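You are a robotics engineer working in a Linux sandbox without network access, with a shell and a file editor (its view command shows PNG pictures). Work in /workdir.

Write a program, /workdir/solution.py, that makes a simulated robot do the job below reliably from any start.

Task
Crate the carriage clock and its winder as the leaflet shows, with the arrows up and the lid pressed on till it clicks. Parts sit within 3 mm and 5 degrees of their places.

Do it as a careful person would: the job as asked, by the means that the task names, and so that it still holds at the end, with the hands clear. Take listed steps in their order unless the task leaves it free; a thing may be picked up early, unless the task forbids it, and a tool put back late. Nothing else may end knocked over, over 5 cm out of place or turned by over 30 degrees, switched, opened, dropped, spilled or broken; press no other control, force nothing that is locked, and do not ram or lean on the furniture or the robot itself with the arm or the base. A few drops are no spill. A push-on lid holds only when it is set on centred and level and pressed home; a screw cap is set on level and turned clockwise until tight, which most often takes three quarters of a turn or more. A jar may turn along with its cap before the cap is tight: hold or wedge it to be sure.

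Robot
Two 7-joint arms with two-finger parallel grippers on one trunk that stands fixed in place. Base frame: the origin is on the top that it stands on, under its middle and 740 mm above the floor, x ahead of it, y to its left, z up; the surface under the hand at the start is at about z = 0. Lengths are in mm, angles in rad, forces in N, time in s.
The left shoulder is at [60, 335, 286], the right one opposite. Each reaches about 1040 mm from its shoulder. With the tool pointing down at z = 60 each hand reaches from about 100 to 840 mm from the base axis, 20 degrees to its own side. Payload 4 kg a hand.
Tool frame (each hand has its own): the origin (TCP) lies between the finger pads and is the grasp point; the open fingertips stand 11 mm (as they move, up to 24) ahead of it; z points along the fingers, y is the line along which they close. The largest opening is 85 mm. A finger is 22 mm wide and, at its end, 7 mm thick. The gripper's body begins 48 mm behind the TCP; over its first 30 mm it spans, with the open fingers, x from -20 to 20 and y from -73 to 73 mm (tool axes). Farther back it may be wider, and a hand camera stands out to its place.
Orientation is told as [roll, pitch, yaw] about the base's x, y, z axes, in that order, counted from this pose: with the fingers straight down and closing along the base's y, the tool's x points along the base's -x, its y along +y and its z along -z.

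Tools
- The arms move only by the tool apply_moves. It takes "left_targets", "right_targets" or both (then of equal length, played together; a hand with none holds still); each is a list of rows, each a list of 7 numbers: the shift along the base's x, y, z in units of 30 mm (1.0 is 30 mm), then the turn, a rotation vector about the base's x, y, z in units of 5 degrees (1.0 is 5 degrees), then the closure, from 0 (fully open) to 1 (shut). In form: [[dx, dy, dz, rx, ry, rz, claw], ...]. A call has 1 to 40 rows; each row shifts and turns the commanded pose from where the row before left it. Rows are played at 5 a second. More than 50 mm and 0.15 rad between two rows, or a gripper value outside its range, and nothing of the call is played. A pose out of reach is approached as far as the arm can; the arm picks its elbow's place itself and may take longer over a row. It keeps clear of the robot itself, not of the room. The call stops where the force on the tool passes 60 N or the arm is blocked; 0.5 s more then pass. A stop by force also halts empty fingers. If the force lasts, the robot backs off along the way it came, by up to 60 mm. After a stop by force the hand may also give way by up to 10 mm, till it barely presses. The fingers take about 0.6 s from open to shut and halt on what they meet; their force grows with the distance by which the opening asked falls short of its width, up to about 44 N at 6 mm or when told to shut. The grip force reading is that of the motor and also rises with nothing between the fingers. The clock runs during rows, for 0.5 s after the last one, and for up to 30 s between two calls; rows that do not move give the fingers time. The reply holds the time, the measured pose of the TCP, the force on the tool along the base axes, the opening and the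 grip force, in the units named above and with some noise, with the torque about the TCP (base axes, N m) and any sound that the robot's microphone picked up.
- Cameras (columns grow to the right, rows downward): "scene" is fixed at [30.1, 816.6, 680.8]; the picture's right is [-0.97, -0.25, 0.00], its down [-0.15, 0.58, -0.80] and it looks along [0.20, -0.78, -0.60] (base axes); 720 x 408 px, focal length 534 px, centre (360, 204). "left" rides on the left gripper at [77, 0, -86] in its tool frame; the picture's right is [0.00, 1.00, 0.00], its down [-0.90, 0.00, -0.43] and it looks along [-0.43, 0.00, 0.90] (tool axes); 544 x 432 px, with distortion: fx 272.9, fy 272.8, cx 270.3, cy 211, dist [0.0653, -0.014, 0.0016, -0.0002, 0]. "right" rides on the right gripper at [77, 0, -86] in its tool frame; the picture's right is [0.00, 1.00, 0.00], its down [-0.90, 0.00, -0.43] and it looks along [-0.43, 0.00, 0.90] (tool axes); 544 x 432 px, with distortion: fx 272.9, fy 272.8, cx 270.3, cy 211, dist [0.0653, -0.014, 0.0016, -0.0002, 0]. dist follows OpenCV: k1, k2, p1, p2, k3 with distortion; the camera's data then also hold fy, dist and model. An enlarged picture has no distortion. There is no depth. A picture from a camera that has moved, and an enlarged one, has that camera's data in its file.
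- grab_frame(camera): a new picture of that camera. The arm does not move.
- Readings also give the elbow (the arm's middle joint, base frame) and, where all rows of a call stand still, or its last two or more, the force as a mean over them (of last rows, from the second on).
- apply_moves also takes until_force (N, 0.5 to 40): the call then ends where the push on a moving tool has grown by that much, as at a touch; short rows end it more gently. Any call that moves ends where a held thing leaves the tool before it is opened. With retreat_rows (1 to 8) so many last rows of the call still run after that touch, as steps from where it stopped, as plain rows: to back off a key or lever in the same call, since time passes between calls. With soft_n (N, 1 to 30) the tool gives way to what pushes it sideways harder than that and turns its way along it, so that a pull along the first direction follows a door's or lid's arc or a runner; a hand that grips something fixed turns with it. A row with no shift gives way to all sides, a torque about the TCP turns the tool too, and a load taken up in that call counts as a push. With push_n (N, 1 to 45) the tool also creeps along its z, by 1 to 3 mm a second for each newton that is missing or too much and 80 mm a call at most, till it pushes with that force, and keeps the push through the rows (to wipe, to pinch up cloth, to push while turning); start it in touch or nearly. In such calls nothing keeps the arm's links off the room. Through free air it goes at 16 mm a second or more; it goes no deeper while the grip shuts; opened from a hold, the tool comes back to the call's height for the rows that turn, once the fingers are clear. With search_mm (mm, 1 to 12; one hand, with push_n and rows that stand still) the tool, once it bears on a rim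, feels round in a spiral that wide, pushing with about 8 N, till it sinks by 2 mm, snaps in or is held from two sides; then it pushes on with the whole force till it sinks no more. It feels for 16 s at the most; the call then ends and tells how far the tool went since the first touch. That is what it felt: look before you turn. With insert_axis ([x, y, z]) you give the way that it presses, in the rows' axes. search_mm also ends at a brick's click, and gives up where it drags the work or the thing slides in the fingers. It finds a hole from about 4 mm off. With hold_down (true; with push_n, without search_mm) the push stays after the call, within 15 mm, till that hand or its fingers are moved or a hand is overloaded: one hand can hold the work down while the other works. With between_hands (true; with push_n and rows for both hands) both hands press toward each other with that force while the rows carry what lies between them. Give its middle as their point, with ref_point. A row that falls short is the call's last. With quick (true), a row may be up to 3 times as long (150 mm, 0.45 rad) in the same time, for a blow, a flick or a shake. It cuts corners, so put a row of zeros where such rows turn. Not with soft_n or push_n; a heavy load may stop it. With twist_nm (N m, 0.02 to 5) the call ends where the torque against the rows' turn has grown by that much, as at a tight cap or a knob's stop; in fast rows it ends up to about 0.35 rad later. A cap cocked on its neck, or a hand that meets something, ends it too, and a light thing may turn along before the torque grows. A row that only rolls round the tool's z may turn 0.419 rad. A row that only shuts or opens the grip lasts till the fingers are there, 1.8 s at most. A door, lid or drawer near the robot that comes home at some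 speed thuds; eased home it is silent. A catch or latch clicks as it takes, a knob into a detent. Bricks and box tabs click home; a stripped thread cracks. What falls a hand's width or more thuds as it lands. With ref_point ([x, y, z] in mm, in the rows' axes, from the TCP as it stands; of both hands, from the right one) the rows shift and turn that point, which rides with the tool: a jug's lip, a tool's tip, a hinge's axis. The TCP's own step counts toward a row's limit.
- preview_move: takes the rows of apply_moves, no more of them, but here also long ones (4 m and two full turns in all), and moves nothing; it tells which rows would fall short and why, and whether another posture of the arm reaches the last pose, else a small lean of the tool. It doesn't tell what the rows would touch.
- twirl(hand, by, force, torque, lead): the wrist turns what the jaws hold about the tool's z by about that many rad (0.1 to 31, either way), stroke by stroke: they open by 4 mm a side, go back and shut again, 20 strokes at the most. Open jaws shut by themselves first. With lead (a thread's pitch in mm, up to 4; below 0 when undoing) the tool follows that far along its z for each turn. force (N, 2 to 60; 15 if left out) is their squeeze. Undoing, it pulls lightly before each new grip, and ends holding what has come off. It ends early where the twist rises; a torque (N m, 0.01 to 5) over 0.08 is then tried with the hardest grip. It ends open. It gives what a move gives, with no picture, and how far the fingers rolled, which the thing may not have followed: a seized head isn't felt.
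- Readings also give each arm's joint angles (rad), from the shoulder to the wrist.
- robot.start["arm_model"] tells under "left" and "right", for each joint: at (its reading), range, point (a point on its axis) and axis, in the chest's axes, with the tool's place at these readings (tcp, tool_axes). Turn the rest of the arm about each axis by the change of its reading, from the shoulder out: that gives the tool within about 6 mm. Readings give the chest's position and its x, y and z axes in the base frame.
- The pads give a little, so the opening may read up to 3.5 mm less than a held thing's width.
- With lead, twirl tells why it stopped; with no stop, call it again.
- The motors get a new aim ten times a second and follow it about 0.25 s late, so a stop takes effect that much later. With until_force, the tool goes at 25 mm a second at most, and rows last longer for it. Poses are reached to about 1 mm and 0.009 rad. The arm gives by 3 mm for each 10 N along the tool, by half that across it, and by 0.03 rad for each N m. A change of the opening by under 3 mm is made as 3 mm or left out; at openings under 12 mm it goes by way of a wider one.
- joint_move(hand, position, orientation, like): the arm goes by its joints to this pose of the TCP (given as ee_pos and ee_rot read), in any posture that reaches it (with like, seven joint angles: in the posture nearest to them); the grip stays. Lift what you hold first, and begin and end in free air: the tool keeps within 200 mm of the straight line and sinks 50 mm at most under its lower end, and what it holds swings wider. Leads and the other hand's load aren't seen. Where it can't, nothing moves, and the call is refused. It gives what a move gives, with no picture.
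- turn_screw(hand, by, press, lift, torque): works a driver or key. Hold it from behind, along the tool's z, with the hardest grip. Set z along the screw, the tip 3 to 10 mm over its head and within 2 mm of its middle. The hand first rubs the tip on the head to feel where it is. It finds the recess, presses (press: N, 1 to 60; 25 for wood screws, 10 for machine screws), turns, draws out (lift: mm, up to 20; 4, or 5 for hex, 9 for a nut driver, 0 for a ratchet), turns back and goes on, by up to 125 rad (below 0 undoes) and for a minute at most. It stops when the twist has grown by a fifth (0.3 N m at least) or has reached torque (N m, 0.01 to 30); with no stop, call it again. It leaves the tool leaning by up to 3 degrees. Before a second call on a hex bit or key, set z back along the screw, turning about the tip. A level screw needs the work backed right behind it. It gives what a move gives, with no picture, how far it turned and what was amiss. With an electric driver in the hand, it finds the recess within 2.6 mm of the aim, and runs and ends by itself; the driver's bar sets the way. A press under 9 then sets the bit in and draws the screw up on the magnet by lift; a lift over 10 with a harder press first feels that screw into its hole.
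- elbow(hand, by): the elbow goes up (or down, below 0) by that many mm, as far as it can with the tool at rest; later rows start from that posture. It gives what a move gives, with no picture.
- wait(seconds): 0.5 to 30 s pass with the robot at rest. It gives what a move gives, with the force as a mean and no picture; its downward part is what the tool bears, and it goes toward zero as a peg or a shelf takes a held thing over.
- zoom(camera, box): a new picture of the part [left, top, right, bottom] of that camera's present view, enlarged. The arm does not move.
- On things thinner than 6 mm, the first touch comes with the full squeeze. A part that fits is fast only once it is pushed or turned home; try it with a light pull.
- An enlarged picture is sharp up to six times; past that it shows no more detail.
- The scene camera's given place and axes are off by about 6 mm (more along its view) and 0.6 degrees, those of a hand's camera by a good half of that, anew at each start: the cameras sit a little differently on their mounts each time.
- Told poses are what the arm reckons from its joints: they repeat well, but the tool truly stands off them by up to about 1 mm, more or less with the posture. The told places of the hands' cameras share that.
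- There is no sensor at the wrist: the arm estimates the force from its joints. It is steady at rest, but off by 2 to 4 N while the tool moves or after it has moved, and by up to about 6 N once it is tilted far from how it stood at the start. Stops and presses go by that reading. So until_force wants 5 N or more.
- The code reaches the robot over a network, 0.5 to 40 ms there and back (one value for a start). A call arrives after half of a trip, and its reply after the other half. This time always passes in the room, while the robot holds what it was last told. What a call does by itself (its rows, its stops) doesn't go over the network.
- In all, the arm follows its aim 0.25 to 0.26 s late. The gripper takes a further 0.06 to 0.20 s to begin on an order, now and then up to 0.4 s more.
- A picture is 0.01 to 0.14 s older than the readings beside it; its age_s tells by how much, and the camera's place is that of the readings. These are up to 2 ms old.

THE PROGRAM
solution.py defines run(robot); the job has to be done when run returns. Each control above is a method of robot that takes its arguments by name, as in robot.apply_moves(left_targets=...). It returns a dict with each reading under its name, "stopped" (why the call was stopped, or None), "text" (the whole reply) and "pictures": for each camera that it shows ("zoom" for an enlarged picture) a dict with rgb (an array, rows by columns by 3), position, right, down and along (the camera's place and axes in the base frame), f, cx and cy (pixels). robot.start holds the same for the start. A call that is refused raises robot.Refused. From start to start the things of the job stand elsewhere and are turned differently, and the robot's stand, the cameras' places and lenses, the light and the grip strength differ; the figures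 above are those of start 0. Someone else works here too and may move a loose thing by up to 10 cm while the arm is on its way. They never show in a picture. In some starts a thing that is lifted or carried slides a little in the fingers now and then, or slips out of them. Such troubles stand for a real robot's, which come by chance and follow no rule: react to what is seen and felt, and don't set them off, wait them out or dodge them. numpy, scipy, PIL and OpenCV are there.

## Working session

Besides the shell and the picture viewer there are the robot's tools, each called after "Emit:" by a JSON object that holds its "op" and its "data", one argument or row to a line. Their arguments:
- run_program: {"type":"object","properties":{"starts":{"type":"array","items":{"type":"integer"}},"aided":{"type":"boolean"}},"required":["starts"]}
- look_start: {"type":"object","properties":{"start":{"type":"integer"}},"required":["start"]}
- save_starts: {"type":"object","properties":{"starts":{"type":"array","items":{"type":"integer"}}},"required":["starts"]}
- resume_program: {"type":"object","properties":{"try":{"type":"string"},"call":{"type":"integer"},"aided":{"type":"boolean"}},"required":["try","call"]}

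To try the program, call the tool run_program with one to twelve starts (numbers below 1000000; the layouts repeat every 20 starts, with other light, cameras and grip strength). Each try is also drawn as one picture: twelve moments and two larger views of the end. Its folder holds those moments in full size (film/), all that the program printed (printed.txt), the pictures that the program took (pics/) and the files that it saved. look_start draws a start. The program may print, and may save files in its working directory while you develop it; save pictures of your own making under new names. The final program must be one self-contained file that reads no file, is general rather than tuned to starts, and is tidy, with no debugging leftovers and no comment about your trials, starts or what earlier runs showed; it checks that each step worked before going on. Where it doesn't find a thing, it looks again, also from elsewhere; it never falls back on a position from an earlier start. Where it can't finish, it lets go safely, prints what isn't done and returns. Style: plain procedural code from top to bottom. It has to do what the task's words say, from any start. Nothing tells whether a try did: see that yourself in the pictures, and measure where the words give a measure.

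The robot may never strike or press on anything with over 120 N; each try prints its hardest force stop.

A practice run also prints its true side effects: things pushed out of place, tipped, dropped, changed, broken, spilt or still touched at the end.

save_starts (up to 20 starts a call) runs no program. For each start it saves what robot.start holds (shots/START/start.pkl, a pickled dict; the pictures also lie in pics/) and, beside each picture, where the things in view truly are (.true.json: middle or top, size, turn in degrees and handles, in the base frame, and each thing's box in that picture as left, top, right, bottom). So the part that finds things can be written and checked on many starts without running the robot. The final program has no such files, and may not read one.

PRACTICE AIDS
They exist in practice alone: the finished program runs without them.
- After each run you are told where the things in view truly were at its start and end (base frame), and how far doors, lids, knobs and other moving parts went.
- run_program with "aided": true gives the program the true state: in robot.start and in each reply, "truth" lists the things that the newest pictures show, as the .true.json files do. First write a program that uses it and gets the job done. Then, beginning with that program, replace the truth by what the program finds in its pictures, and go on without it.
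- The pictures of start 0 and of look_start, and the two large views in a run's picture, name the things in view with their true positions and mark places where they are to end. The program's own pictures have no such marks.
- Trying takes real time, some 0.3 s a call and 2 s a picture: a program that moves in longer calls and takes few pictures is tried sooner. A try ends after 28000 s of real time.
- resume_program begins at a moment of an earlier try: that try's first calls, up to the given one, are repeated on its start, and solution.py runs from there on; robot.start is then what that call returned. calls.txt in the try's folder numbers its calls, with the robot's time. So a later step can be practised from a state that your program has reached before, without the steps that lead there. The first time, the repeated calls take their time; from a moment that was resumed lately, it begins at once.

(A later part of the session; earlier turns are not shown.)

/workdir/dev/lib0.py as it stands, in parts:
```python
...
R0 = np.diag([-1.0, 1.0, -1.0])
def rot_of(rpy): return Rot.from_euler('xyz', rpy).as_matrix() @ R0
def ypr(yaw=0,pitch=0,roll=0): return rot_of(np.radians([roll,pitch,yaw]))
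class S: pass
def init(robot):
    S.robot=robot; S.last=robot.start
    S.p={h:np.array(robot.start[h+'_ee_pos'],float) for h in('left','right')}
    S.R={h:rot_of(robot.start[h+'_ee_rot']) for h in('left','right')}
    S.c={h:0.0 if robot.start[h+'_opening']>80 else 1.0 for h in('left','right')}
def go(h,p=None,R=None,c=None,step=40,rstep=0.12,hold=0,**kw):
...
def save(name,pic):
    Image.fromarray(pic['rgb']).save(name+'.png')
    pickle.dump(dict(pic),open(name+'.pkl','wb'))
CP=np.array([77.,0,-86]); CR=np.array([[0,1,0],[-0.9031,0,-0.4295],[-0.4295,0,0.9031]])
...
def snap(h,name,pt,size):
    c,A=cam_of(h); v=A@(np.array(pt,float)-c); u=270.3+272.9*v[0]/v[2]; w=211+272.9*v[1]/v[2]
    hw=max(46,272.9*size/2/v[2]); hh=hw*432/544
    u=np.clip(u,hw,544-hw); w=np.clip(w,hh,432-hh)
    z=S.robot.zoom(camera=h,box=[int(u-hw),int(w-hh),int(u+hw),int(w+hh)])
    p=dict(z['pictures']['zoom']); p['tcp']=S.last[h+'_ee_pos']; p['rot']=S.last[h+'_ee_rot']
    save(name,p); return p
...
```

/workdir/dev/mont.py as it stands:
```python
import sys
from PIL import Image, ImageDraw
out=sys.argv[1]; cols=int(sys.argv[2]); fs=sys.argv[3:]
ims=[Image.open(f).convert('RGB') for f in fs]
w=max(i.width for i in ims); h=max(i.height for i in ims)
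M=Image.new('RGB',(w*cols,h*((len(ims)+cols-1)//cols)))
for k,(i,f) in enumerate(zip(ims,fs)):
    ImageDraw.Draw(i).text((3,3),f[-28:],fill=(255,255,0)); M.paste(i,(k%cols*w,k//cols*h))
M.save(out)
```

Emit:
{"op": "run_program", "data": {
  "starts": [17],
  "aided": true
}}

```text
start 17: the program ran to its end; ended at 66 s after 77 calls; force stops 0; side effects: none; picture: runs/004_start17/film.png
truly, at the start (base frame, mm): foam bed middle [340.0, 290.0, 29.0], turned -90.0 degrees; carriage clock middle [385.0, 484.0, 50.0], turned -97.0 degrees; clock winder middle [250.0, 425.0, 43.0], turned -90.0 degrees; foam cap middle [175.0, 257.0, 24.0], turned -180.0 degrees; corner post middle [435.0, 250.0, 78.0], turned -90.0 degrees; corner post middle [435.0, 315.0, 78.0], turned -90.0 degrees; corner post middle [435.0, 380.0, 78.0], turned -90.0 degrees; corner post middle [435.0, 445.0, 78.0], turned -90.0 degrees; long panel middle [450.0, -130.0, 61.0], turned -90.0 degrees; short panel middle [450.0, -275.0, 61.0], turned -90.0 degrees; long panel middle [395.0, -130.0, 61.0], turned -90.0 degrees; short panel middle [395.0, -275.0, 61.0], turned -90.0 degrees; crate lid middle [279.0, -300.0, 31.0], turned -104.0 degrees; crate leaflet middle [616.0, 60.0, 133.0], turned -90.0 degrees; crate base middle [335.0, 80.0, 37.0], turned -90.0 degrees; crate job board middle [335.0, 80.0, 15.0], turned -90.0 degrees
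truly, at the end (base frame, mm): foam bed middle [340.0, 290.0, 29.0], turned -90.0 degrees; carriage clock middle [385.0, 484.0, 50.0], turned -97.0 degrees; clock winder middle [250.0, 425.0, 43.0], turned -90.0 degrees; foam cap middle [175.0, 257.0, 24.0], turned -180.0 degrees; corner post middle [435.0, 250.0, 78.0], turned -90.0 degrees; corner post middle [435.0, 315.0, 78.0], turned -90.0 degrees; corner post middle [435.0, 380.0, 78.0], turned -90.0 degrees; corner post middle [435.0, 445.0, 78.0], turned -90.0 degrees; long panel middle [450.0, -130.0, 61.0], turned -90.0 degrees; short panel middle [450.0, -275.0, 61.0], turned -90.0 degrees; long panel middle [395.0, -130.0, 61.0], turned -90.0 degrees; short panel middle [395.0, -275.0, 61.0], turned -90.0 degrees; crate lid middle [279.0, -300.0, 31.0], turned -104.0 degrees; orange t-shirt middle [321.0, -521.0, 32.0], its own corners (two of the hem, then the upper outer ends) [[236.0, -535.0, 2.0], [313.0, -517.0, 1.0], [369.0, -619.0, 1.0], [264.0, -447.0, 1.0]], the middle of its top edge [411.0, -549.0, 2.0], 20% lying open; crate base middle [335.0, 80.0, 37.0], turned -90.0 degrees; towel middle [322.0, 736.0, 21.0], its own corners [[286.0, 709.0, 3.0], [372.0, 631.0, 3.0], [351.0, 892.0, 5.0], [188.0, 737.0, 4.0]], 30% lying open
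```

```bash
cd /workdir/runs/004_start17; python3 ../../dev/mont.py /tmp/a.png 3 base0.png base1.png base0_0.png base0_3.png bed0.png bed1.png post0.png post1.png post1b.png;  python3 ../../dev/mont.py /tmp/b.png 3 post1c.png clk0.png clk1.png clk2.png win0.png win1.png cap0.png L0.png S0.png; python3 ../../dev/mont.py /tmp/c.png 3 S1.png lid0.png lid1.png
```

```text
(no output)
```

View /tmp/a.png

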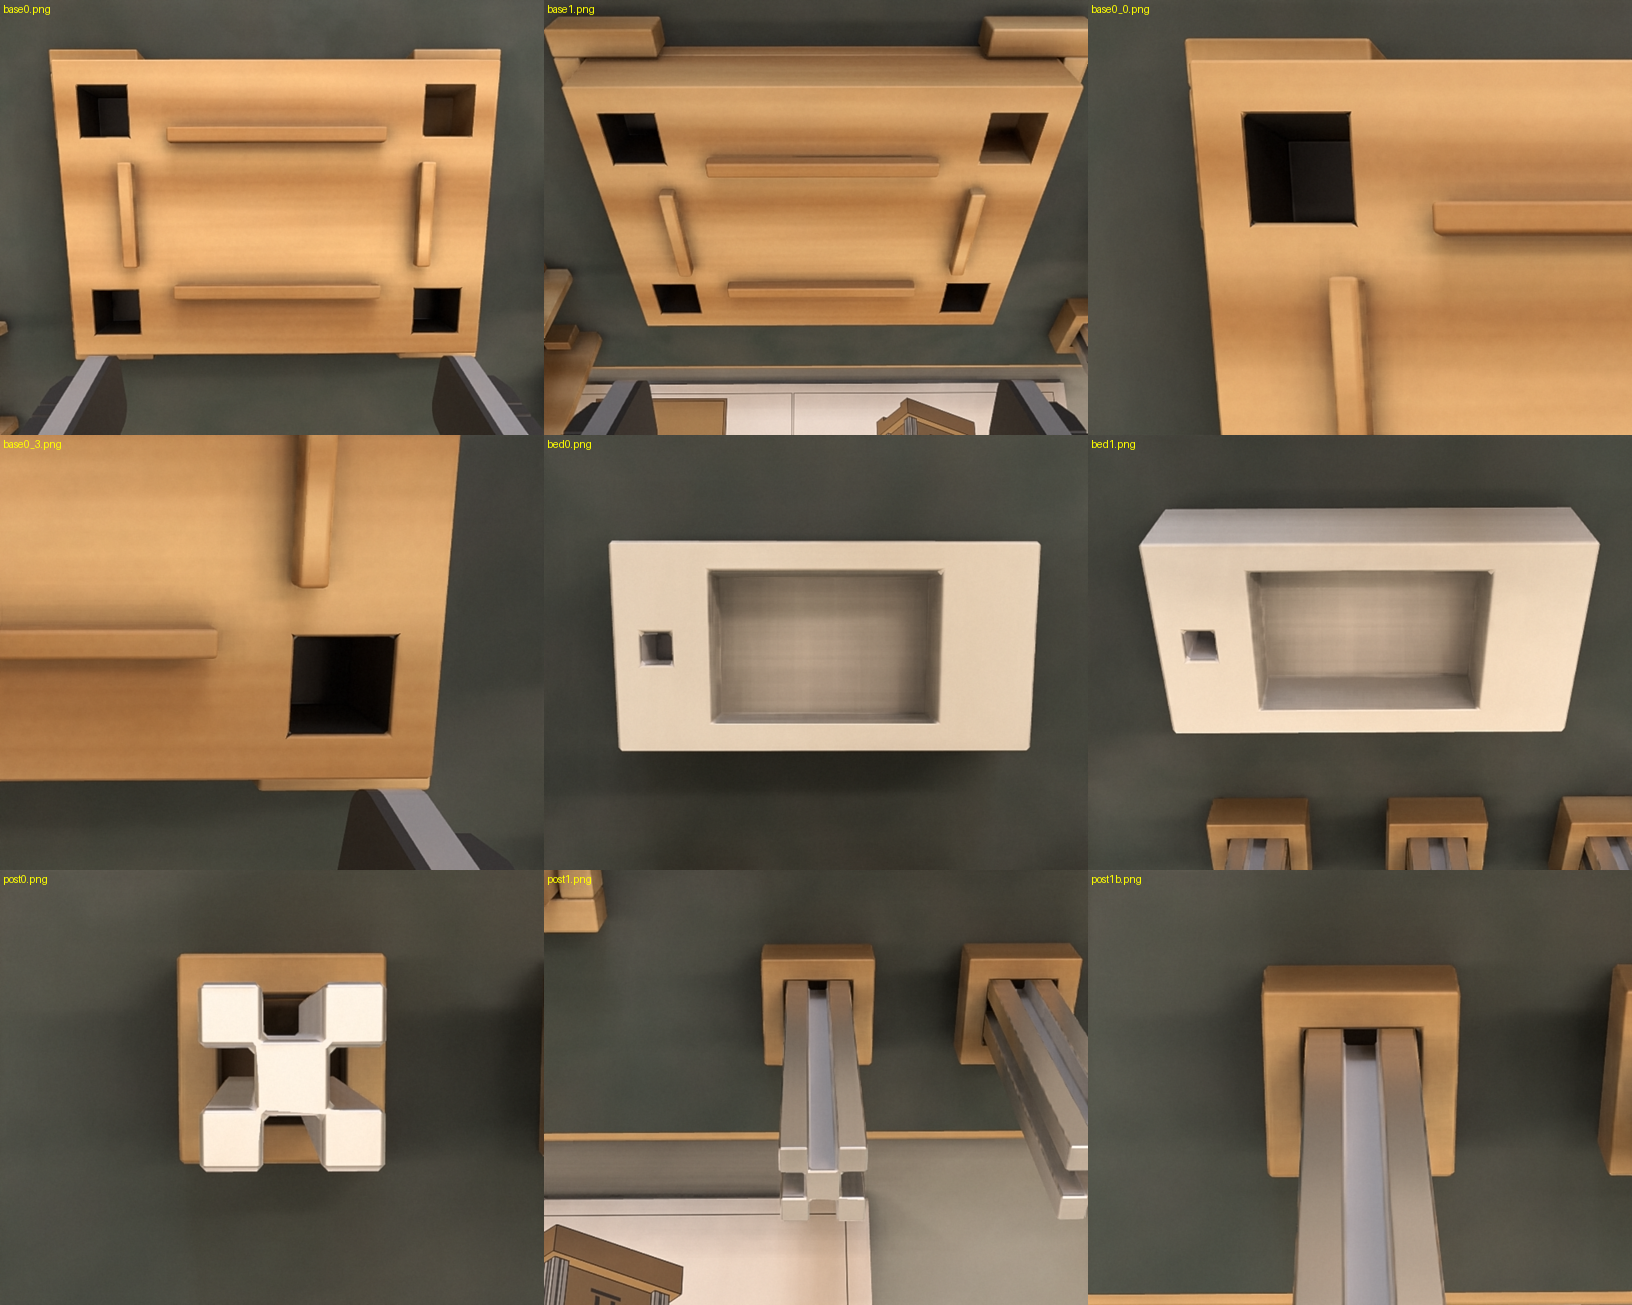

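View /tmp/b.png

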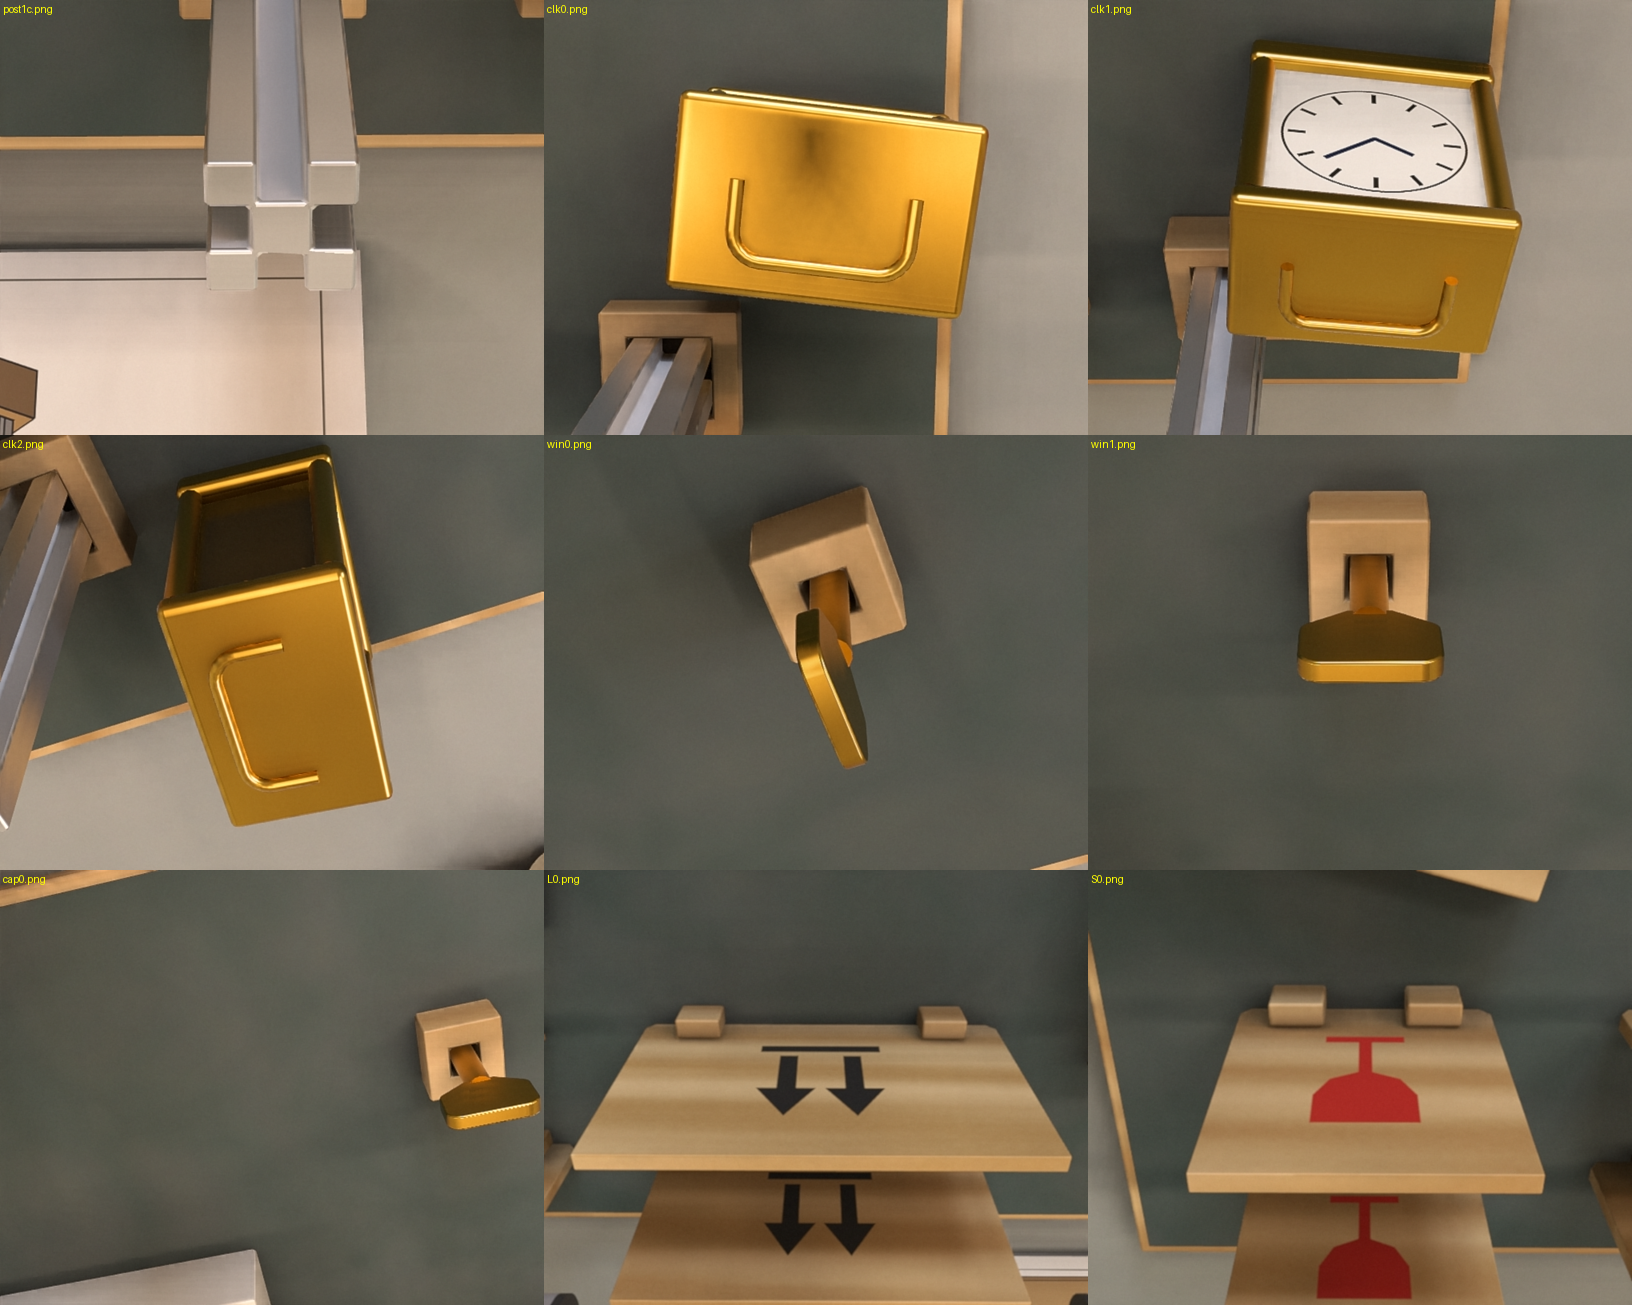

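View /tmp/c.png

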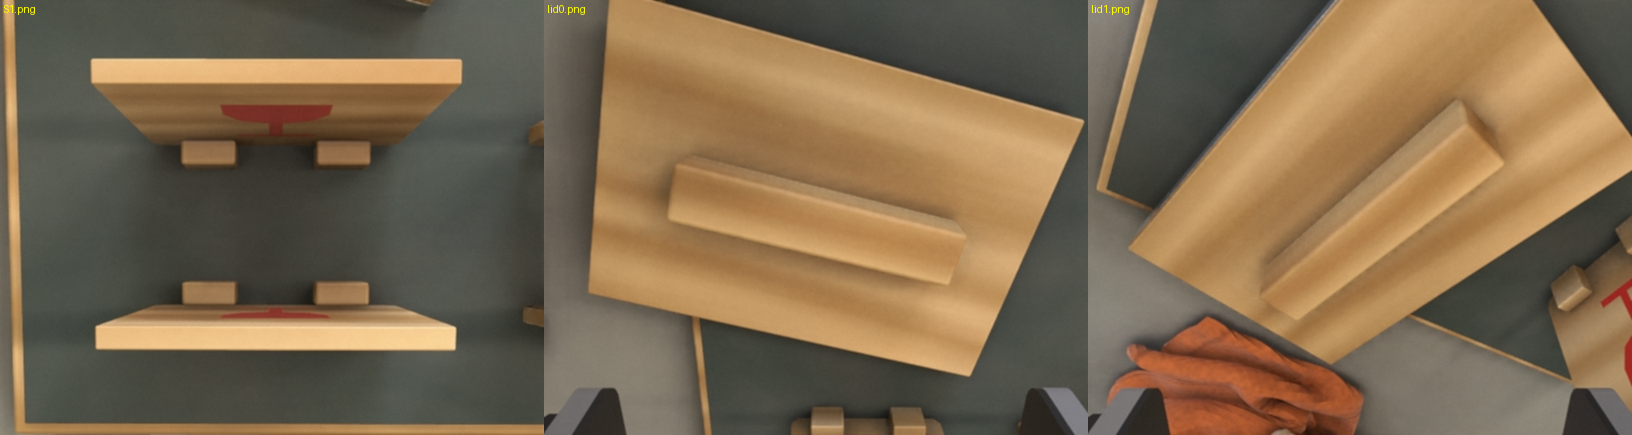

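```bash
cd /workdir; cat >> dev/lib0.py <<'EOF'
def fk(h,q):
    m=S.robot.start['arm_model'][h]
    R=np.eye(3); t=np.zeros(3); ax=[];pt=[]
    for a,p,d in zip(np.array(m['axis']),np.array(m['point']),np.array(q)-m['at']):
        ax.append(R@a); pt.append(R@p+t)
        Q=Rot.from_rotvec(a*d).as_matrix(); t=R@(p-Q@p)+t; R=R@Q
    c=np.array(S.robot.start['chest position'])
    return R@m['tcp']+t+c, R@np.array(m['tool_axes']).T, np.array(ax), np.array(pt)+c
def ik(h,p,R):
    m=S.robot.start['arm_model'][h]; sh=np.array(m['point'][0])
    az=np.arctan2(p[1]-sh[1],p[0]-sh[0]); yaw=np.arctan2(-R[0,1],R[1,1])
    q=np.array([-az,0.5,0,1.6,0,1.0,(az-yaw)%(2*np.pi)-np.pi])
    for i in range(40):
        P,Q,ax,pt=fk(h,q); e=np.r_[(p-P)/300,Rot.from_matrix(R@Q.T).as_rotvec()]
        J=np.vstack([np.cross(ax,P-pt).T/300,ax.T]); J[:,2]=0
        q=q+np.clip(J.T@np.linalg.solve(J@J.T+1e-3*np.eye(6),e),-.4,.4)
    return q,np.linalg.norm(e)
def jm(h,p,R):
    p=np.array(p,float); q,e=ik(h,p,R)
    r=S.robot.joint_move(hand=h,position=[float(v) for v in p],orientation=[float(v) for v in Rot.from_matrix(R@R0).as_euler('xyz')],like=[float(v) for v in q])
    S.p[h]=p;S.R[h]=R;S.last=r
    print('jm',h,p,'ik',q.round(2),round(e,4),'got',r[h+'_joint angles'],err(h),r['t'],r['stopped'])
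    return r
def err(h):
    r=S.last
    return (np.array(r[h+'_ee_pos'])-S.p[h]).round(1), (Rot.from_matrix(rot_of(r[h+'_ee_rot'])@S.R[h].T).as_rotvec()*1000).round(0)
EOF
cat dev/lib0.py > solution.py; cat >> solution.py <<'EOF'
def run(robot):
    init(robot)
    for h in('left','right'):
        P,Q,_,_=fk(h,robot.start[h+'_joint angles']); print(P,robot.start[h+'_ee_pos'],Q.round(3))
    t=time.time()
    r=jm('right',[300,-480,330],ypr(0)); print(r['text'][:300]); print(time.time()-t)
    for yaw in (0,90,180,270):
        jm('left',[335,80,260],ypr(yaw)); print(time.time()-t)
        r=go('left',[335,80,160]); print(err('left'),r['left_joint angles'],r['t'],time.time()-t)
        r=S.last=robot.wait(seconds=1); print(err('left'),r['left_contact_force'])
        for k in range(3):
            r=go('left',S.p['left']+[0.3,0,0]); print(' step',err('left'))
        r=go('left',[335,80,260]); print(err('left'),r['left_joint angles'])
    for p,yaw in (([175,257,200],0),([175,257,200],90),([175,257,200],180),([175,257,200],-90),([100,165,200],180),([110,110,200],180),([152,8,200],90),([152,8,200],0)):
        try:
            jm('left',p,ypr(yaw))
            pv=robot.preview_move(left_targets=[[0,0,-1,0,0,0,0]]*6); print({k:v for k,v in pv.items() if k!='pictures'})
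            r=go('left',[*p[:2],80]); print(err('left'),r['left_joint angles'],r['t'])
            r=go('left',p)
        except robot.Refused as e: print('refused',p,yaw,e)
    jm('left',[335,300,300],ypr(180))
    # one hand seen from the other
    jm('right',[335,-40,260],ypr(-90))
    R=ypr(-90,-60); A=CR@R.T
    jm('left',np.array([335,-40,320])-A[2]*330-R@CP,R)
    for c in (0,0.4,0.75,1):
        go('right',c=c,hold=3); print(c,S.last['right_opening'],S.last['right_finger_force'])
        go('left'); p=snap('left','gx%d'%(c*100),[335,-40,330],300)
    jm('right',[335,-40,260],ypr(0))
    for c in (1,0.4,0):
        go('right',c=c,hold=3); 
        go('left'); p=snap('left','gy%d'%(c*100),[335,-40,330],300)
EOF
```

```text
(no output)
```

Emit:
{"op": "run_program", "data": {
  "starts": [17],
  "aided": true
}}

```text
start 17: the program ran to its end; ended at 153 s after 86 calls; force stops 0; side effects: none; picture: runs/005_start17/film.png
truly, at the start (base frame, mm): foam bed middle [340.0, 290.0, 29.0], turned -90.0 degrees; carriage clock middle [385.0, 484.0, 50.0], turned -97.0 degrees; clock winder middle [250.0, 425.0, 43.0], turned -90.0 degrees; foam cap middle [175.0, 257.0, 24.0], turned -180.0 degrees; corner post middle [435.0, 250.0, 78.0], turned -90.0 degrees; corner post middle [435.0, 315.0, 78.0], turned -90.0 degrees; corner post middle [435.0, 380.0, 78.0], turned -90.0 degrees; corner post middle [435.0, 445.0, 78.0], turned -90.0 degrees; long panel middle [450.0, -130.0, 61.0], turned -90.0 degrees; short panel middle [450.0, -275.0, 61.0], turned -90.0 degrees; long panel middle [395.0, -130.0, 61.0], turned -90.0 degrees; short panel middle [395.0, -275.0, 61.0], turned -90.0 degrees; crate lid middle [279.0, -300.0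, 31.0], turned -104.0 degrees; crate leaflet middle [616.0, 60.0, 133.0], turned -90.0 degrees; crate base middle [335.0, 80.0, 37.0], turned -90.0 degrees; crate job board middle [335.0, 80.0, 15.0], turned -90.0 degrees
truly, at the end (base frame, mm): foam bed middle [340.0, 290.0, 29.0], turned -90.0 degrees; carriage clock middle [385.0, 484.0, 50.0], turned -97.0 degrees; clock winder middle [250.0, 425.0, 43.0], turned -90.0 degrees; foam cap middle [175.0, 257.0, 24.0], turned -180.0 degrees; corner post middle [435.0, 250.0, 78.0], turned -90.0 degrees; corner post middle [435.0, 315.0, 78.0], turned -90.0 degrees; corner post middle [435.0, 380.0, 78.0], turned -90.0 degrees; corner post middle [435.0, 445.0, 78.0], turned -90.0 degrees; long panel middle [450.0, -130.0, 61.0], turned -90.0 degrees; short panel middle [450.0, -275.0, 61.0], turned -90.0 degrees; long panel middle [395.0, -130.0, 61.0], turned -90.0 degrees; short panel middle [395.0, -275.0, 61.0], turned -90.0 degrees; crate lid middle [279.0, -300.0, 31.0], turned -104.0 degrees; crate base middle [335.0, 80.0, 37.0], turned -90.0 degrees; crate job board middle [335.0, 80.0, 15.0], turned -90.0 degrees; crate leaflet middle [616.0, 60.0, 133.0], turned -90.0 degrees
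.0]}, {'name': 'corner post', 'centre': [435.0, 315.0, 78.0], 'size': [20.0, 20.0, 119.0], 'yaw': -90.0, 'tilt': 0, 'foot_top_z': [18.0, 137.0]}, {'name': 'corner post', 'centre': [435.0, 380.0, 78.0], 'size': [20.0, 20.0, 119.0], 'yaw': -90.0, 'tilt': 0, 'foot_top_z': [18.0, 137.0]}, {'name': 'corner post', 'centre': [435.0, 445.0, 78.0], 'size': [20.0, 20.0, 119.0], 'yaw': -90.0, 'tilt': 0, 'foot_top_z': [18.0, 137.0]}, {'name': 'long panel', 'centre': [450.0, -130.0, 61.0], 'size': [134.0, 5.0, 94.0], 'yaw': -90.0, 'tilt': 0, 'foot_top_z': [14.0, 108.0]}, {'name': 'short panel', 'centre': [450.0, -275.0, 61.0], 'size': [76.0, 5.0, 94.0], 'yaw': -90.0, 'tilt': 0, 'foot_top_z': [14.0, 108.0]}, {'name': 'long panel', 'centre': [395.0, -130.0, 61.0], 'size': [134.0, 5.0, 94.0], 'yaw': -90.0, 'tilt': 0, 'foot_top_z': [14.0, 108.0]}, {'name': 'short panel', 'centre': [395.0, -275.0, 61.0], 'size': [76.0, 5.0, 94.0], 'yaw': -90.0, 'tilt': 0, 'foot_top_z': [14.0, 108.0]}, {'name': 'crate lid', 'centre': [279.0, -300.0, 31.0], 'size': [176.0, 118.0, 34.0], 'yaw': -104.0, 'tilt': 0, 'foot_top_z': [14.0, 48.0]}, {'name': 'crate base', 'centre': [335.0, 80.0, 37.0], 'size': [184.0, 126.0, 46.0], 'yaw': -90.0, 'tilt': 0, 'foot_top_z': [14.0, 60.0]}, {'name': 'crate job board', 'centre': [335.0, 80.0, 15.0], 'size': [880.0, 310.0, 30.0], 'yaw': -90.0, 'tilt': 0, 'foot_top_z': [0.0, 30.0]}, {'name': 'crate leaflet', 'centre': [616.0, 60.0, 133.0], 'size': [420.0, 193.0, 265.0], 'yaw': -90.0, 'tilt': 0, 'foot_top_z': [0.0, 265.0]}]}
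(array([ 0.5, -0.2, -0.2]), array([0., 0., 2.])) [1.244, 0.454, -0.058, 2.183, 0.054, 0.506, 1.796] 108.5
jm left [335. 300. 300.] ik [ 0.1  -0.05  0.    1.94 -0.    1.26 -0.1 ] 0.0 got [0.143, -0.054, 0.038, 1.937, 0.002, 1.26, -0.103] (array([-0.1,  0.3,  0.1]), array([ 0.,  0., -2.])) 115.9 None
jm right [335. -40. 260.] ik [ 0.81  0.26  0.    1.71 -0.    1.17  0.76] 0.0 got [0.763, 0.271, -0.063, 1.7, 0.021, 1.175, 0.738] (array([0. , 0.5, 0. ]), array([-3., -0.,  1.])) 121.7 None
jm left [335.         175.98480419 369.94934549] ik [-0.4   0.1   0.    2.09 -0.93  1.56 -0.86] 0.0 got [-0.344, 0.098, 0.056, 2.084, -0.925, 1.566, -0.85] (array([ 0.4,  0.3, -0. ]), array([ 0., -2., -5.])) 125.0 None
0 85.1 0.1
0.4 51.3 0.0
0.75 21.2 0.1
1 0.0 24.4
jm right [335. -40. 260.] ik [ 0.81  0.27  0.    1.71 -0.    1.17 -3.95] 0.0 got [1.735, 0.822, 1.752, 1.733, -0.803, 1.592, -3.063] (array([ 0.1, -0.5, -0.3]), array([-2.,  2.,  0.])) 146.2 None
```

```bash
cd /workdir/runs/005_start17; cut -c1-520 printed.txt | sed "s/array//g; s/'truth.*//"; python3 ../../dev/mont.py /tmp/a.png 3 gx0.png gx40.png gx100.png gy0.png gy40.png gy100.png
```

```text
[457.6054021  293.45442152 247.17255605] [457.1, 293.6, 246.8] [[-1.    -0.003 -0.001]
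 [-0.003  1.    -0.001]
 [ 0.001 -0.001 -1.   ]]
[ 446.57883696 -110.19870158  247.88090065] [447.2, -110.5, 247.4] [[-1.     0.003  0.   ]
 [ 0.003  1.     0.001]
 [-0.     0.001 -1.   ]]
jm right [ 300. -480.  330.] ik [-0.56 -0.06  0.    1.84 -0.    1.36  3.7 ] 0.0 got [0.321, 0.257, -0.26, 1.628, 0.291, 1.265, 2.506] (([144.8, 297.8, -33.7]), ([-173., -123.,   24.])) 2.1 stopped (right hand): the arm was blocked; the commanded pose is now the measured one
t: 2.1
left_ee_pos: [457.1, 293.5, 246.8]
left_ee_rot: [-0.001, 0.002, 0.004]
left_contact_force: [0.0, 0.2, 0.1]
left_wrist_torque: [-0.01, 0.0, 0.02]
left_opening: 85.1
left_finger_force: 0.1
left_joint angles: [-0.628, 0.466, -1.037, 1.71, 0.424, 1.213, 2.623]
left_elbow: [204.1, 445.2, 663.9]
ri
1.6026496887207031
jm left [335.  80. 260.] ik [ 0.73  0.2   0.    1.79 -0.    1.15  2.41] 0.0 got [0.7, 0.204, -0.038, 1.787, 0.005, 1.152, 2.403] (([-0.4,  0.1,  0.5]), ([-2.,  3., -2.])) 6.2 None
5.072332859039307
(([-0.1,  0.5,  0.1]), ([ 0.,  3., -2.])) [0.686, 0.342, -0.058, 1.972, 0.023, 0.831, 2.388] 7.4 6.2418084144592285
(([0. , 0.1, 0.1]), ([ 0.,  3., -2.])) [-0.6, 0.4, 0.2]
 step (([-0.3,  0.1,  0.1]), ([ 0.,  3., -2.]))
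 step (([-0.6,  0.1,  0.1]), ([ 0.,  3., -2.]))
 step (([0.1, 0.4, 0.2]), ([ 0.,  3., -2.]))
(([-0.1, -0.2,  0.3]), ([-4.,  1., -4.])) [0.663, 0.204, -0.084, 1.787, 0.016, 1.15, 2.393]
jm left [335.  80. 260.] ik [ 0.73  0.2   0.    1.79 -0.    1.15  0.84] 0.0 got [0.761, 0.202, 0.031, 1.789, -0.005, 1.152, 0.841] (([ 0. , -0.2,  0. ]), ([2., 0., 0.])) 17.4 None
14.591925144195557
(([ 0. ,  0.6, -0.4]), ([3., 1., 0.])) [0.745, 0.342, 0.014, 1.974, -0.003, 0.831, 0.841] 18.5 15.897774934768677
(([0. , 0.3, 0.3]), ([2., 0., 0.])) [-1.4, -0.3, 1.8]
 step (([-0.3,  0.3,  0.2]), ([2., 0., 0.]))
 step (([-0.2, -0.5,  0.1]), ([2., 0., 0.]))
 step (([-0.5, -0.4,  0. ]), ([2., 0., 0.]))
(([-0.3,  0.1, -0.1]), ([ 0., -2.,  0.])) [0.737, 0.201, 0.002, 1.791, 0.002, 1.148, 0.836]
jm left [335.  80. 260.] ik [ 0.73  0.2   0.    1.79 -0.    1.15 -0.73] 0.0 got [0.766, 0.202, 0.042, 1.791, -0.012, 1.152, -0.716] (([-0.2,  0.3, -0.2]), ([ 0.,  3., -4.])) 28.5 None
24.632898569107056
(([ 0.1, -0.2,  0.2]), ([ 0.,  5., -4.])) [0.723, 0.342, -0.01, 1.97, 0.002, 0.833, -0.731] 29.6 25.949910163879395
(([ 0.1, -0.2,  0.3]), ([ 0.,  3., -4.])) [-0.9, 0.4, 0.3]
 step (([-0.2, -0.2,  0.2]), ([ 0.,  3., -4.]))
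 step (([-0.5, -0.2,  0.2]), ([ 0.,  3., -4.]))
 step (([0.2, 0.6, 0.3]), ([ 0.,  3., -4.]))
(([0. , 0.1, 0.3]), ([-2.,  2., -4.])) [0.719, 0.202, -0.016, 1.789, 0.0, 1.15, -0.731]
jm left [335.  80. 260.] ik [ 0.73  0.2   0.    1.79 -0.    1.15 -2.3 ] 0.0 got [0.74, 0.201, 0.003, 1.792, 0.002, 1.145, -2.307] (([-0.1,  0.4, -0.2]), ([-0., -5., -0.])) 39.6 None
34.82184982299805
(([0.1, 0. , 0.1]), ([ 2., -4., -0.])) [0.74, 0.339, 0.005, 1.976, 0.002, 0.826, -2.307] 40.7 35.82102060317993
(([ 0. ,  0.1, -0.2]), ([-0., -5., -0.])) [-0.5, 0.0, 1.0]
 step (([-0.3,  0.1, -0.2]), ([-0., -5., -0.]))
 step (([-0.6,  0.1, -0.2]), ([-0., -5., -0.]))
 step (([-0.1,  0.4, -0.4]), ([ 0., -5.,  2.]))
(([-0.3,  0. , -0.3]), ([-2.,  0., -0.])) [0.742, 0.201, 0.009, 1.791, -0.002, 1.148, -2.304]
jm left [175. 257. 200.] ik [ 0.55 -0.29  0.    2.47 -0.    0.96  2.59] 0.0 got [0.586, -0.298, 0.026, 2.471, 0.007, 0.967, 2.574] (([0.1, 0.5, 0.3]), ([-3., -0.,  2.])) 60.2 None
{'stopped': None, 'text': 'left hand would fall short: row 1, 2, 3, 4, 5, 6 (row 1: joint 4 at its end (1 is at the shoulder); short by 6.0 mm and 0.0 rad; no clear posture reaches the last pose from here; it does with the tool turned by [0.0, 0.524, 0.0] rad about the base axes)', 'left hand would fall short': 'row 1, 2, 3, 4, 5, 6 (row 1: joint 4 at its end (1 is at the shoulder); short by 6.0 mm and 0.0 rad; no clear posture reaches the last pose from here; it does with the tool turned by [0.0, 0.524, 0.0] rad a
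(([ 0.1, -0.6, 96.3]), ([-0.,  3.,  2.])) [0.414, -0.232, -0.108, 2.529, -0.035, 0.845, 2.646] 61.3
jm left [175. 257. 200.] ik [ 0.56 -0.29  0.    2.47 -0.    0.96  1.02] 0.0 got [0.545, -0.297, -0.012, 2.47, -0.003, 0.967, 1.016] (([ 0. , -0.5,  0.5]), ([ 0., -1.,  0.])) 67.4 None
{'stopped': None, 'text': 'left hand would fall short: row 1, 2, 3, 4, 5, 6 (row 1: joint 4 at its end (1 is at the shoulder); short by 6.0 mm and 0.0 rad; no clear posture reaches the last pose from here; it does with the tool turned by [0.0, 0.524, 0.0] rad about the base axes)', 'left hand would fall short': 'row 1, 2, 3, 4, 5, 6 (row 1: joint 4 at its end (1 is at the shoulder); short by 6.0 mm and 0.0 rad; no clear posture reaches the last pose from here; it does with the tool turned by [0.0, 0.524, 0.0] rad a
(([ 0.1,  0. , 96.5]), ([2., 0., 0.])) [0.415, -0.236, -0.11, 2.531, -0.031, 0.845, 1.07] 68.5
jm left [175. 257. 200.] ik [ 0.56 -0.29  0.    2.47 -0.    0.96 -0.56] 0.0 got [0.539, -0.293, -0.007, 2.471, -0.003, 0.965, -0.545] (([ 0.2,  0.5, -0.2]), ([ 0.,  2., -0.])) 75.1 None
{'stopped': None, 'text': 'left hand would fall short: row 1, 2, 3, 4, 5, 6 (row 1: joint 4 at its end (1 is at the shoulder); short by 6.0 mm and 0.0 rad; no clear posture reaches the last pose from here; it does with the tool turned by [0.524, 0.0, 0.0] rad about the base axes)', 'left hand would fall short': 'row 1, 2, 3, 4, 5, 6 (row 1: joint 4 at its end (1 is at the shoulder); short by 6.0 mm and 0.0 rad; no clear posture reaches the last pose from here; it does with the tool turned by [0.524, 0.0, 0.0] rad a
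(([-0.1, -0.2, 96.4]), ([-0.,  2.,  0.])) [0.401, -0.234, -0.117, 2.531, -0.037, 0.845, -0.49] 76.2
jm left [175. 257. 200.] ik [ 0.56 -0.29  0.    2.47 -0.    0.96 -2.13] 0.0 got [0.482, -0.291, -0.049, 2.47, -0.019, 0.965, -2.086] (([0.1, 0.1, 0. ]), ([ 0.,  2., -3.])) 82.7 None
{'stopped': None, 'text': 'left hand would fall short: row 1, 2, 3, 4, 5, 6 (row 1: joint 4 at its end (1 is at the shoulder); short by 6.0 mm and 0.0 rad; no clear posture reaches the last pose from here; it does with the tool turned by [0.0, 0.524, 0.0] rad about the base axes)', 'left hand would fall short': 'row 1, 2, 3, 4, 5, 6 (row 1: joint 4 at its end (1 is at the shoulder); short by 6.0 mm and 0.0 rad; no clear posture reaches the last pose from here; it does with the tool turned by [0.0, 0.524, 0.0] rad a
(([ 0.2,  0.1, 96.4]), ([ 0.,  2., -3.])) [0.384, -0.234, -0.127, 2.529, -0.04, 0.846, -2.049] 83.6
jm left [100. 165. 200.] ik [ 1.33 -0.19  0.    2.41 -0.    0.92 -1.33] 0.0 got [1.257, -0.187, -0.061, 2.407, -0.01, 0.927, -1.307] (([-0.4, -0.2, -0.6]), ([ 7., -2., -3.])) 87.7 None
{'stopped': None, 'text': 'left hand would fall short: row 2, 3, 4, 5, 6 (row 2: joint 4 at its end (1 is at the shoulder); short by 6.0 mm and 0.0 rad; no clear posture reaches the last pose from here; it does with the tool turned by [0.262, 0.0, 0.0] rad about the base axes)', 'left hand would fall short': 'row 2, 3, 4, 5, 6 (row 2: joint 4 at its end (1 is at the shoulder); short by 6.0 mm and 0.0 rad; no clear posture reaches the last pose from here; it does with the tool turned by [0.262, 0.0, 0.0] rad about t
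(([ 0.2, -0.6, 66.9]), ([ 0., -2.,  0.])) [0.993, -0.044, -0.318, 2.529, -0.019, 0.653, -1.297] 89.5
jm left [110. 110. 200.] ik [ 1.34 -0.05  0.    2.29 -0.    0.89 -1.34] 0.0 got [1.26, -0.045, -0.072, 2.293, -0.012, 0.894, -1.323] (([-0.3,  0.2, -0.5]), ([-2.,  5., -2.])) 92.3 None
{'stopped': None, 'text': 'left hand would fall short: row 6 (row 6: joint 4 at its end (1 is at the shoulder); short by 10.0 mm and 0.0 rad; no clear posture reaches the last pose from here; it does with the tool turned by [0.262, 0.0, 0.0] rad about the base axes)', 'left hand would fall short': 'row 6 (row 6: joint 4 at its end (1 is at the shoulder); short by 10.0 mm and 0.0 rad; no clear posture reaches the last pose from here; it does with the tool turned by [0.262, 0.0, 0.0] rad about the base axes)', 
(([-0.3,  0.7, -0.5]), ([4., 2., 1.])) [1.283, 0.307, -0.072, 2.512, 0.066, 0.328, -1.414] 93.4
jm left [152.   8. 200.] ik [ 1.29  0.2   0.    2.02 -0.    0.93  0.28] 0.0 got [1.251, 0.201, -0.045, 2.014, 0.014, 0.927, 0.267] (([ 0.3, -0.1, -0.1]), ([ 0., -3.,  0.])) 99.9 None
{'stopped': None, 'text': 'every row is in reach', 'every row is in reach': '', 
(([0.4, 0.4, 0.1]), ([ 3., -2., -1.])) [1.253, 0.452, -0.047, 2.185, 0.049, 0.508, 0.232] 101.0
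jm left [152.   8. 200.] ik [ 1.29  0.2   0.    2.02 -0.    0.93  1.85] 0.0 got [1.251, 0.201, -0.045, 2.016, 0.012, 0.923, 1.84] (([ 0. ,  0.1, -0.5]), ([-2.,  0.,  0.])) 107.4 None
{'stopped': None, 'text': 'every row is in reach', 'every row is in reach': '', 
(([ 0.5, -0.2, -0.2]), ([0., 0., 2.])) [1.244, 0.454, -0.058, 2.183, 0.054, 0.506, 1.796] 108.5
jm left [335. 300. 300.] ik [ 0.1  -0.05  0.    1.94 -0.    1.26 -0.1 ] 0.0 got [0.143, -0.054, 0.038, 1.937, 0.002, 1.26, -0.103] (([-0.1,  0.3,  0.1]), ([ 0.,  0., -2.])) 115.9 None
jm right [335. -40. 260.] ik [ 0.81  0.26  0.    1.71 -0.    1.17  0.76] 0.0 got [0.763, 0.271, -0.063, 1.7, 0.021, 1.175, 0.738] (([0. , 0.5, 0. ]), ([-3., -0.,  1.])) 121.7 None
jm left [335.         175.98480419 369.94934549] ik [-0.4   0.1   0.    2.09 -0.93  1.56 -0.86] 0.0 got [-0.344, 0.098, 0.056, 2.084, -0.925, 1.566, -0.85] (([ 0.4,  0.3, -0. ]), ([ 0., -2., -5.])) 125.0 None
0 85.1 0.1
0.4 51.3 0.0
0.75 21.2 0.1
1 0.0 24.4
jm right [335. -40. 260.] ik [ 0.81  0.27  0.    1.71 -0.    1.17 -3.95] 0.0 got [1.735, 0.822, 1.752, 1.733, -0.803, 1.592, -3.063] (([ 0.1, -0.5, -0.3]), ([-2.,  2.,  0.])) 146.2 None
```

View /tmp/a.png

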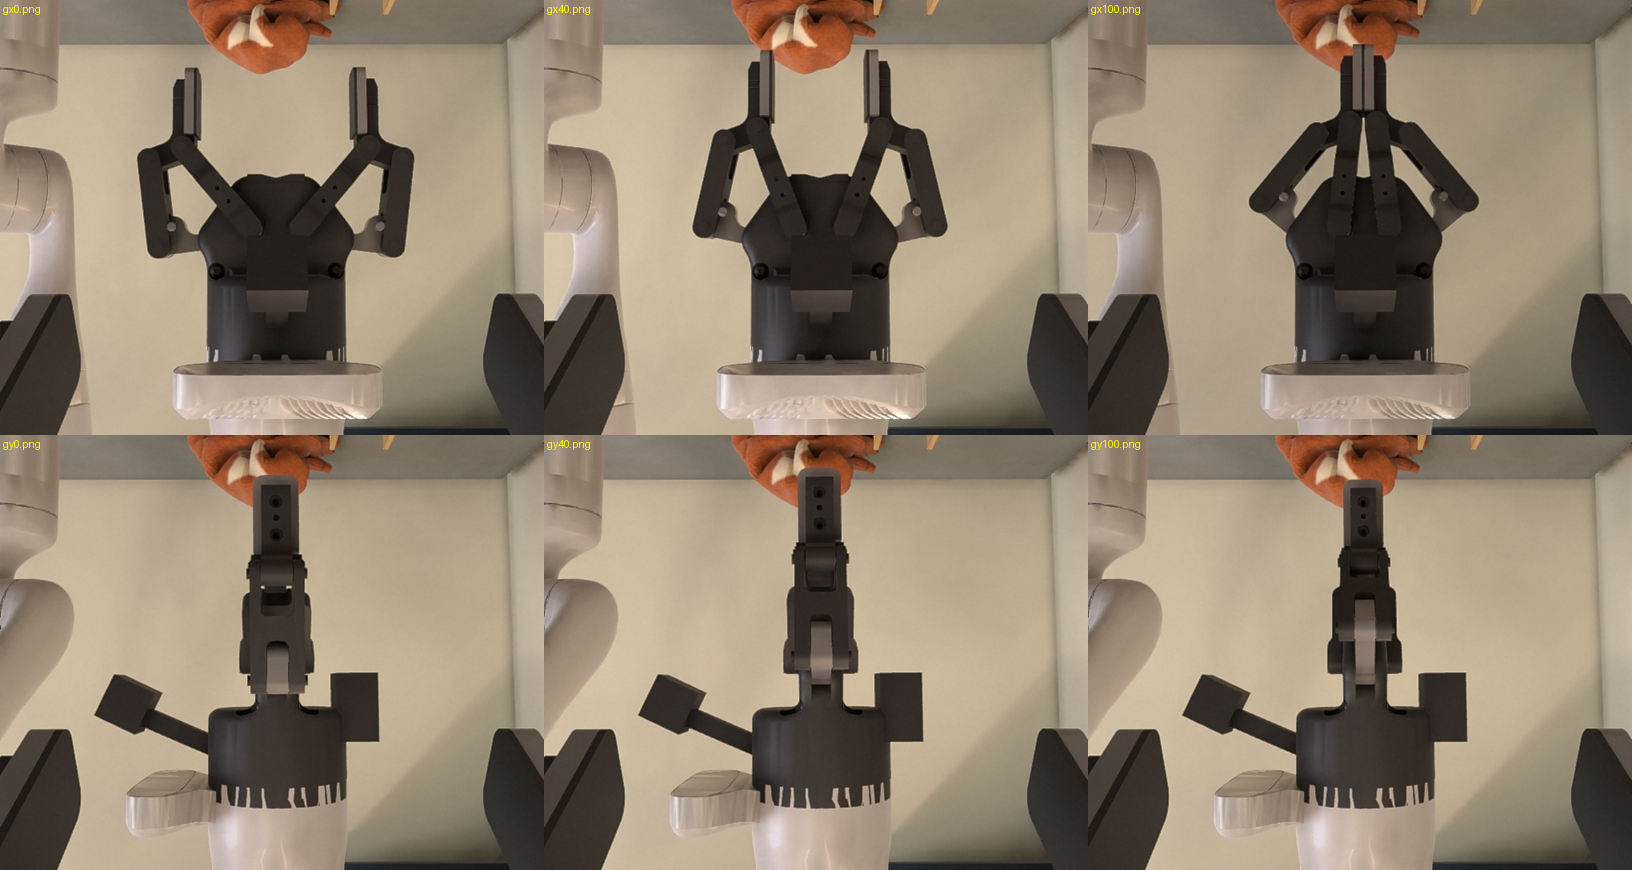

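```bash
cd /workdir; ls runs/005_start17/film; head -5 runs/005_start17/calls.txt; python3 - <<'EOF'
import pickle,numpy as np,cv2
from PIL import Image
ims=[]
for s in (6,9,3,2):
    p=pickle.load(open(f'shots/{s}/start.pkl','rb'))['pictures']['scene']
    im=cv2.resize(p['rgb'],None,fx=1.15,fy=1.15,interpolation=cv2.INTER_CUBIC); ims.append(im)
Image.fromarray(np.vstack([np.hstack(ims[:2]),np.hstack(ims[2:])])).save('/tmp/a.png')
EOF
```

```text
00_0s.png
01_12s.png
02_23s.png
03_34s.png
04_45s.png
05_67s.png
06_75s.png
07_88s.png
08_100s.png
09_116s.png
10_132s.png
11_153s.png
1 2.1 s joint_move
2 6.2 s joint_move
3 7.4 s apply_moves
4 8.9 s wait
5 9.7 s apply_moves
```

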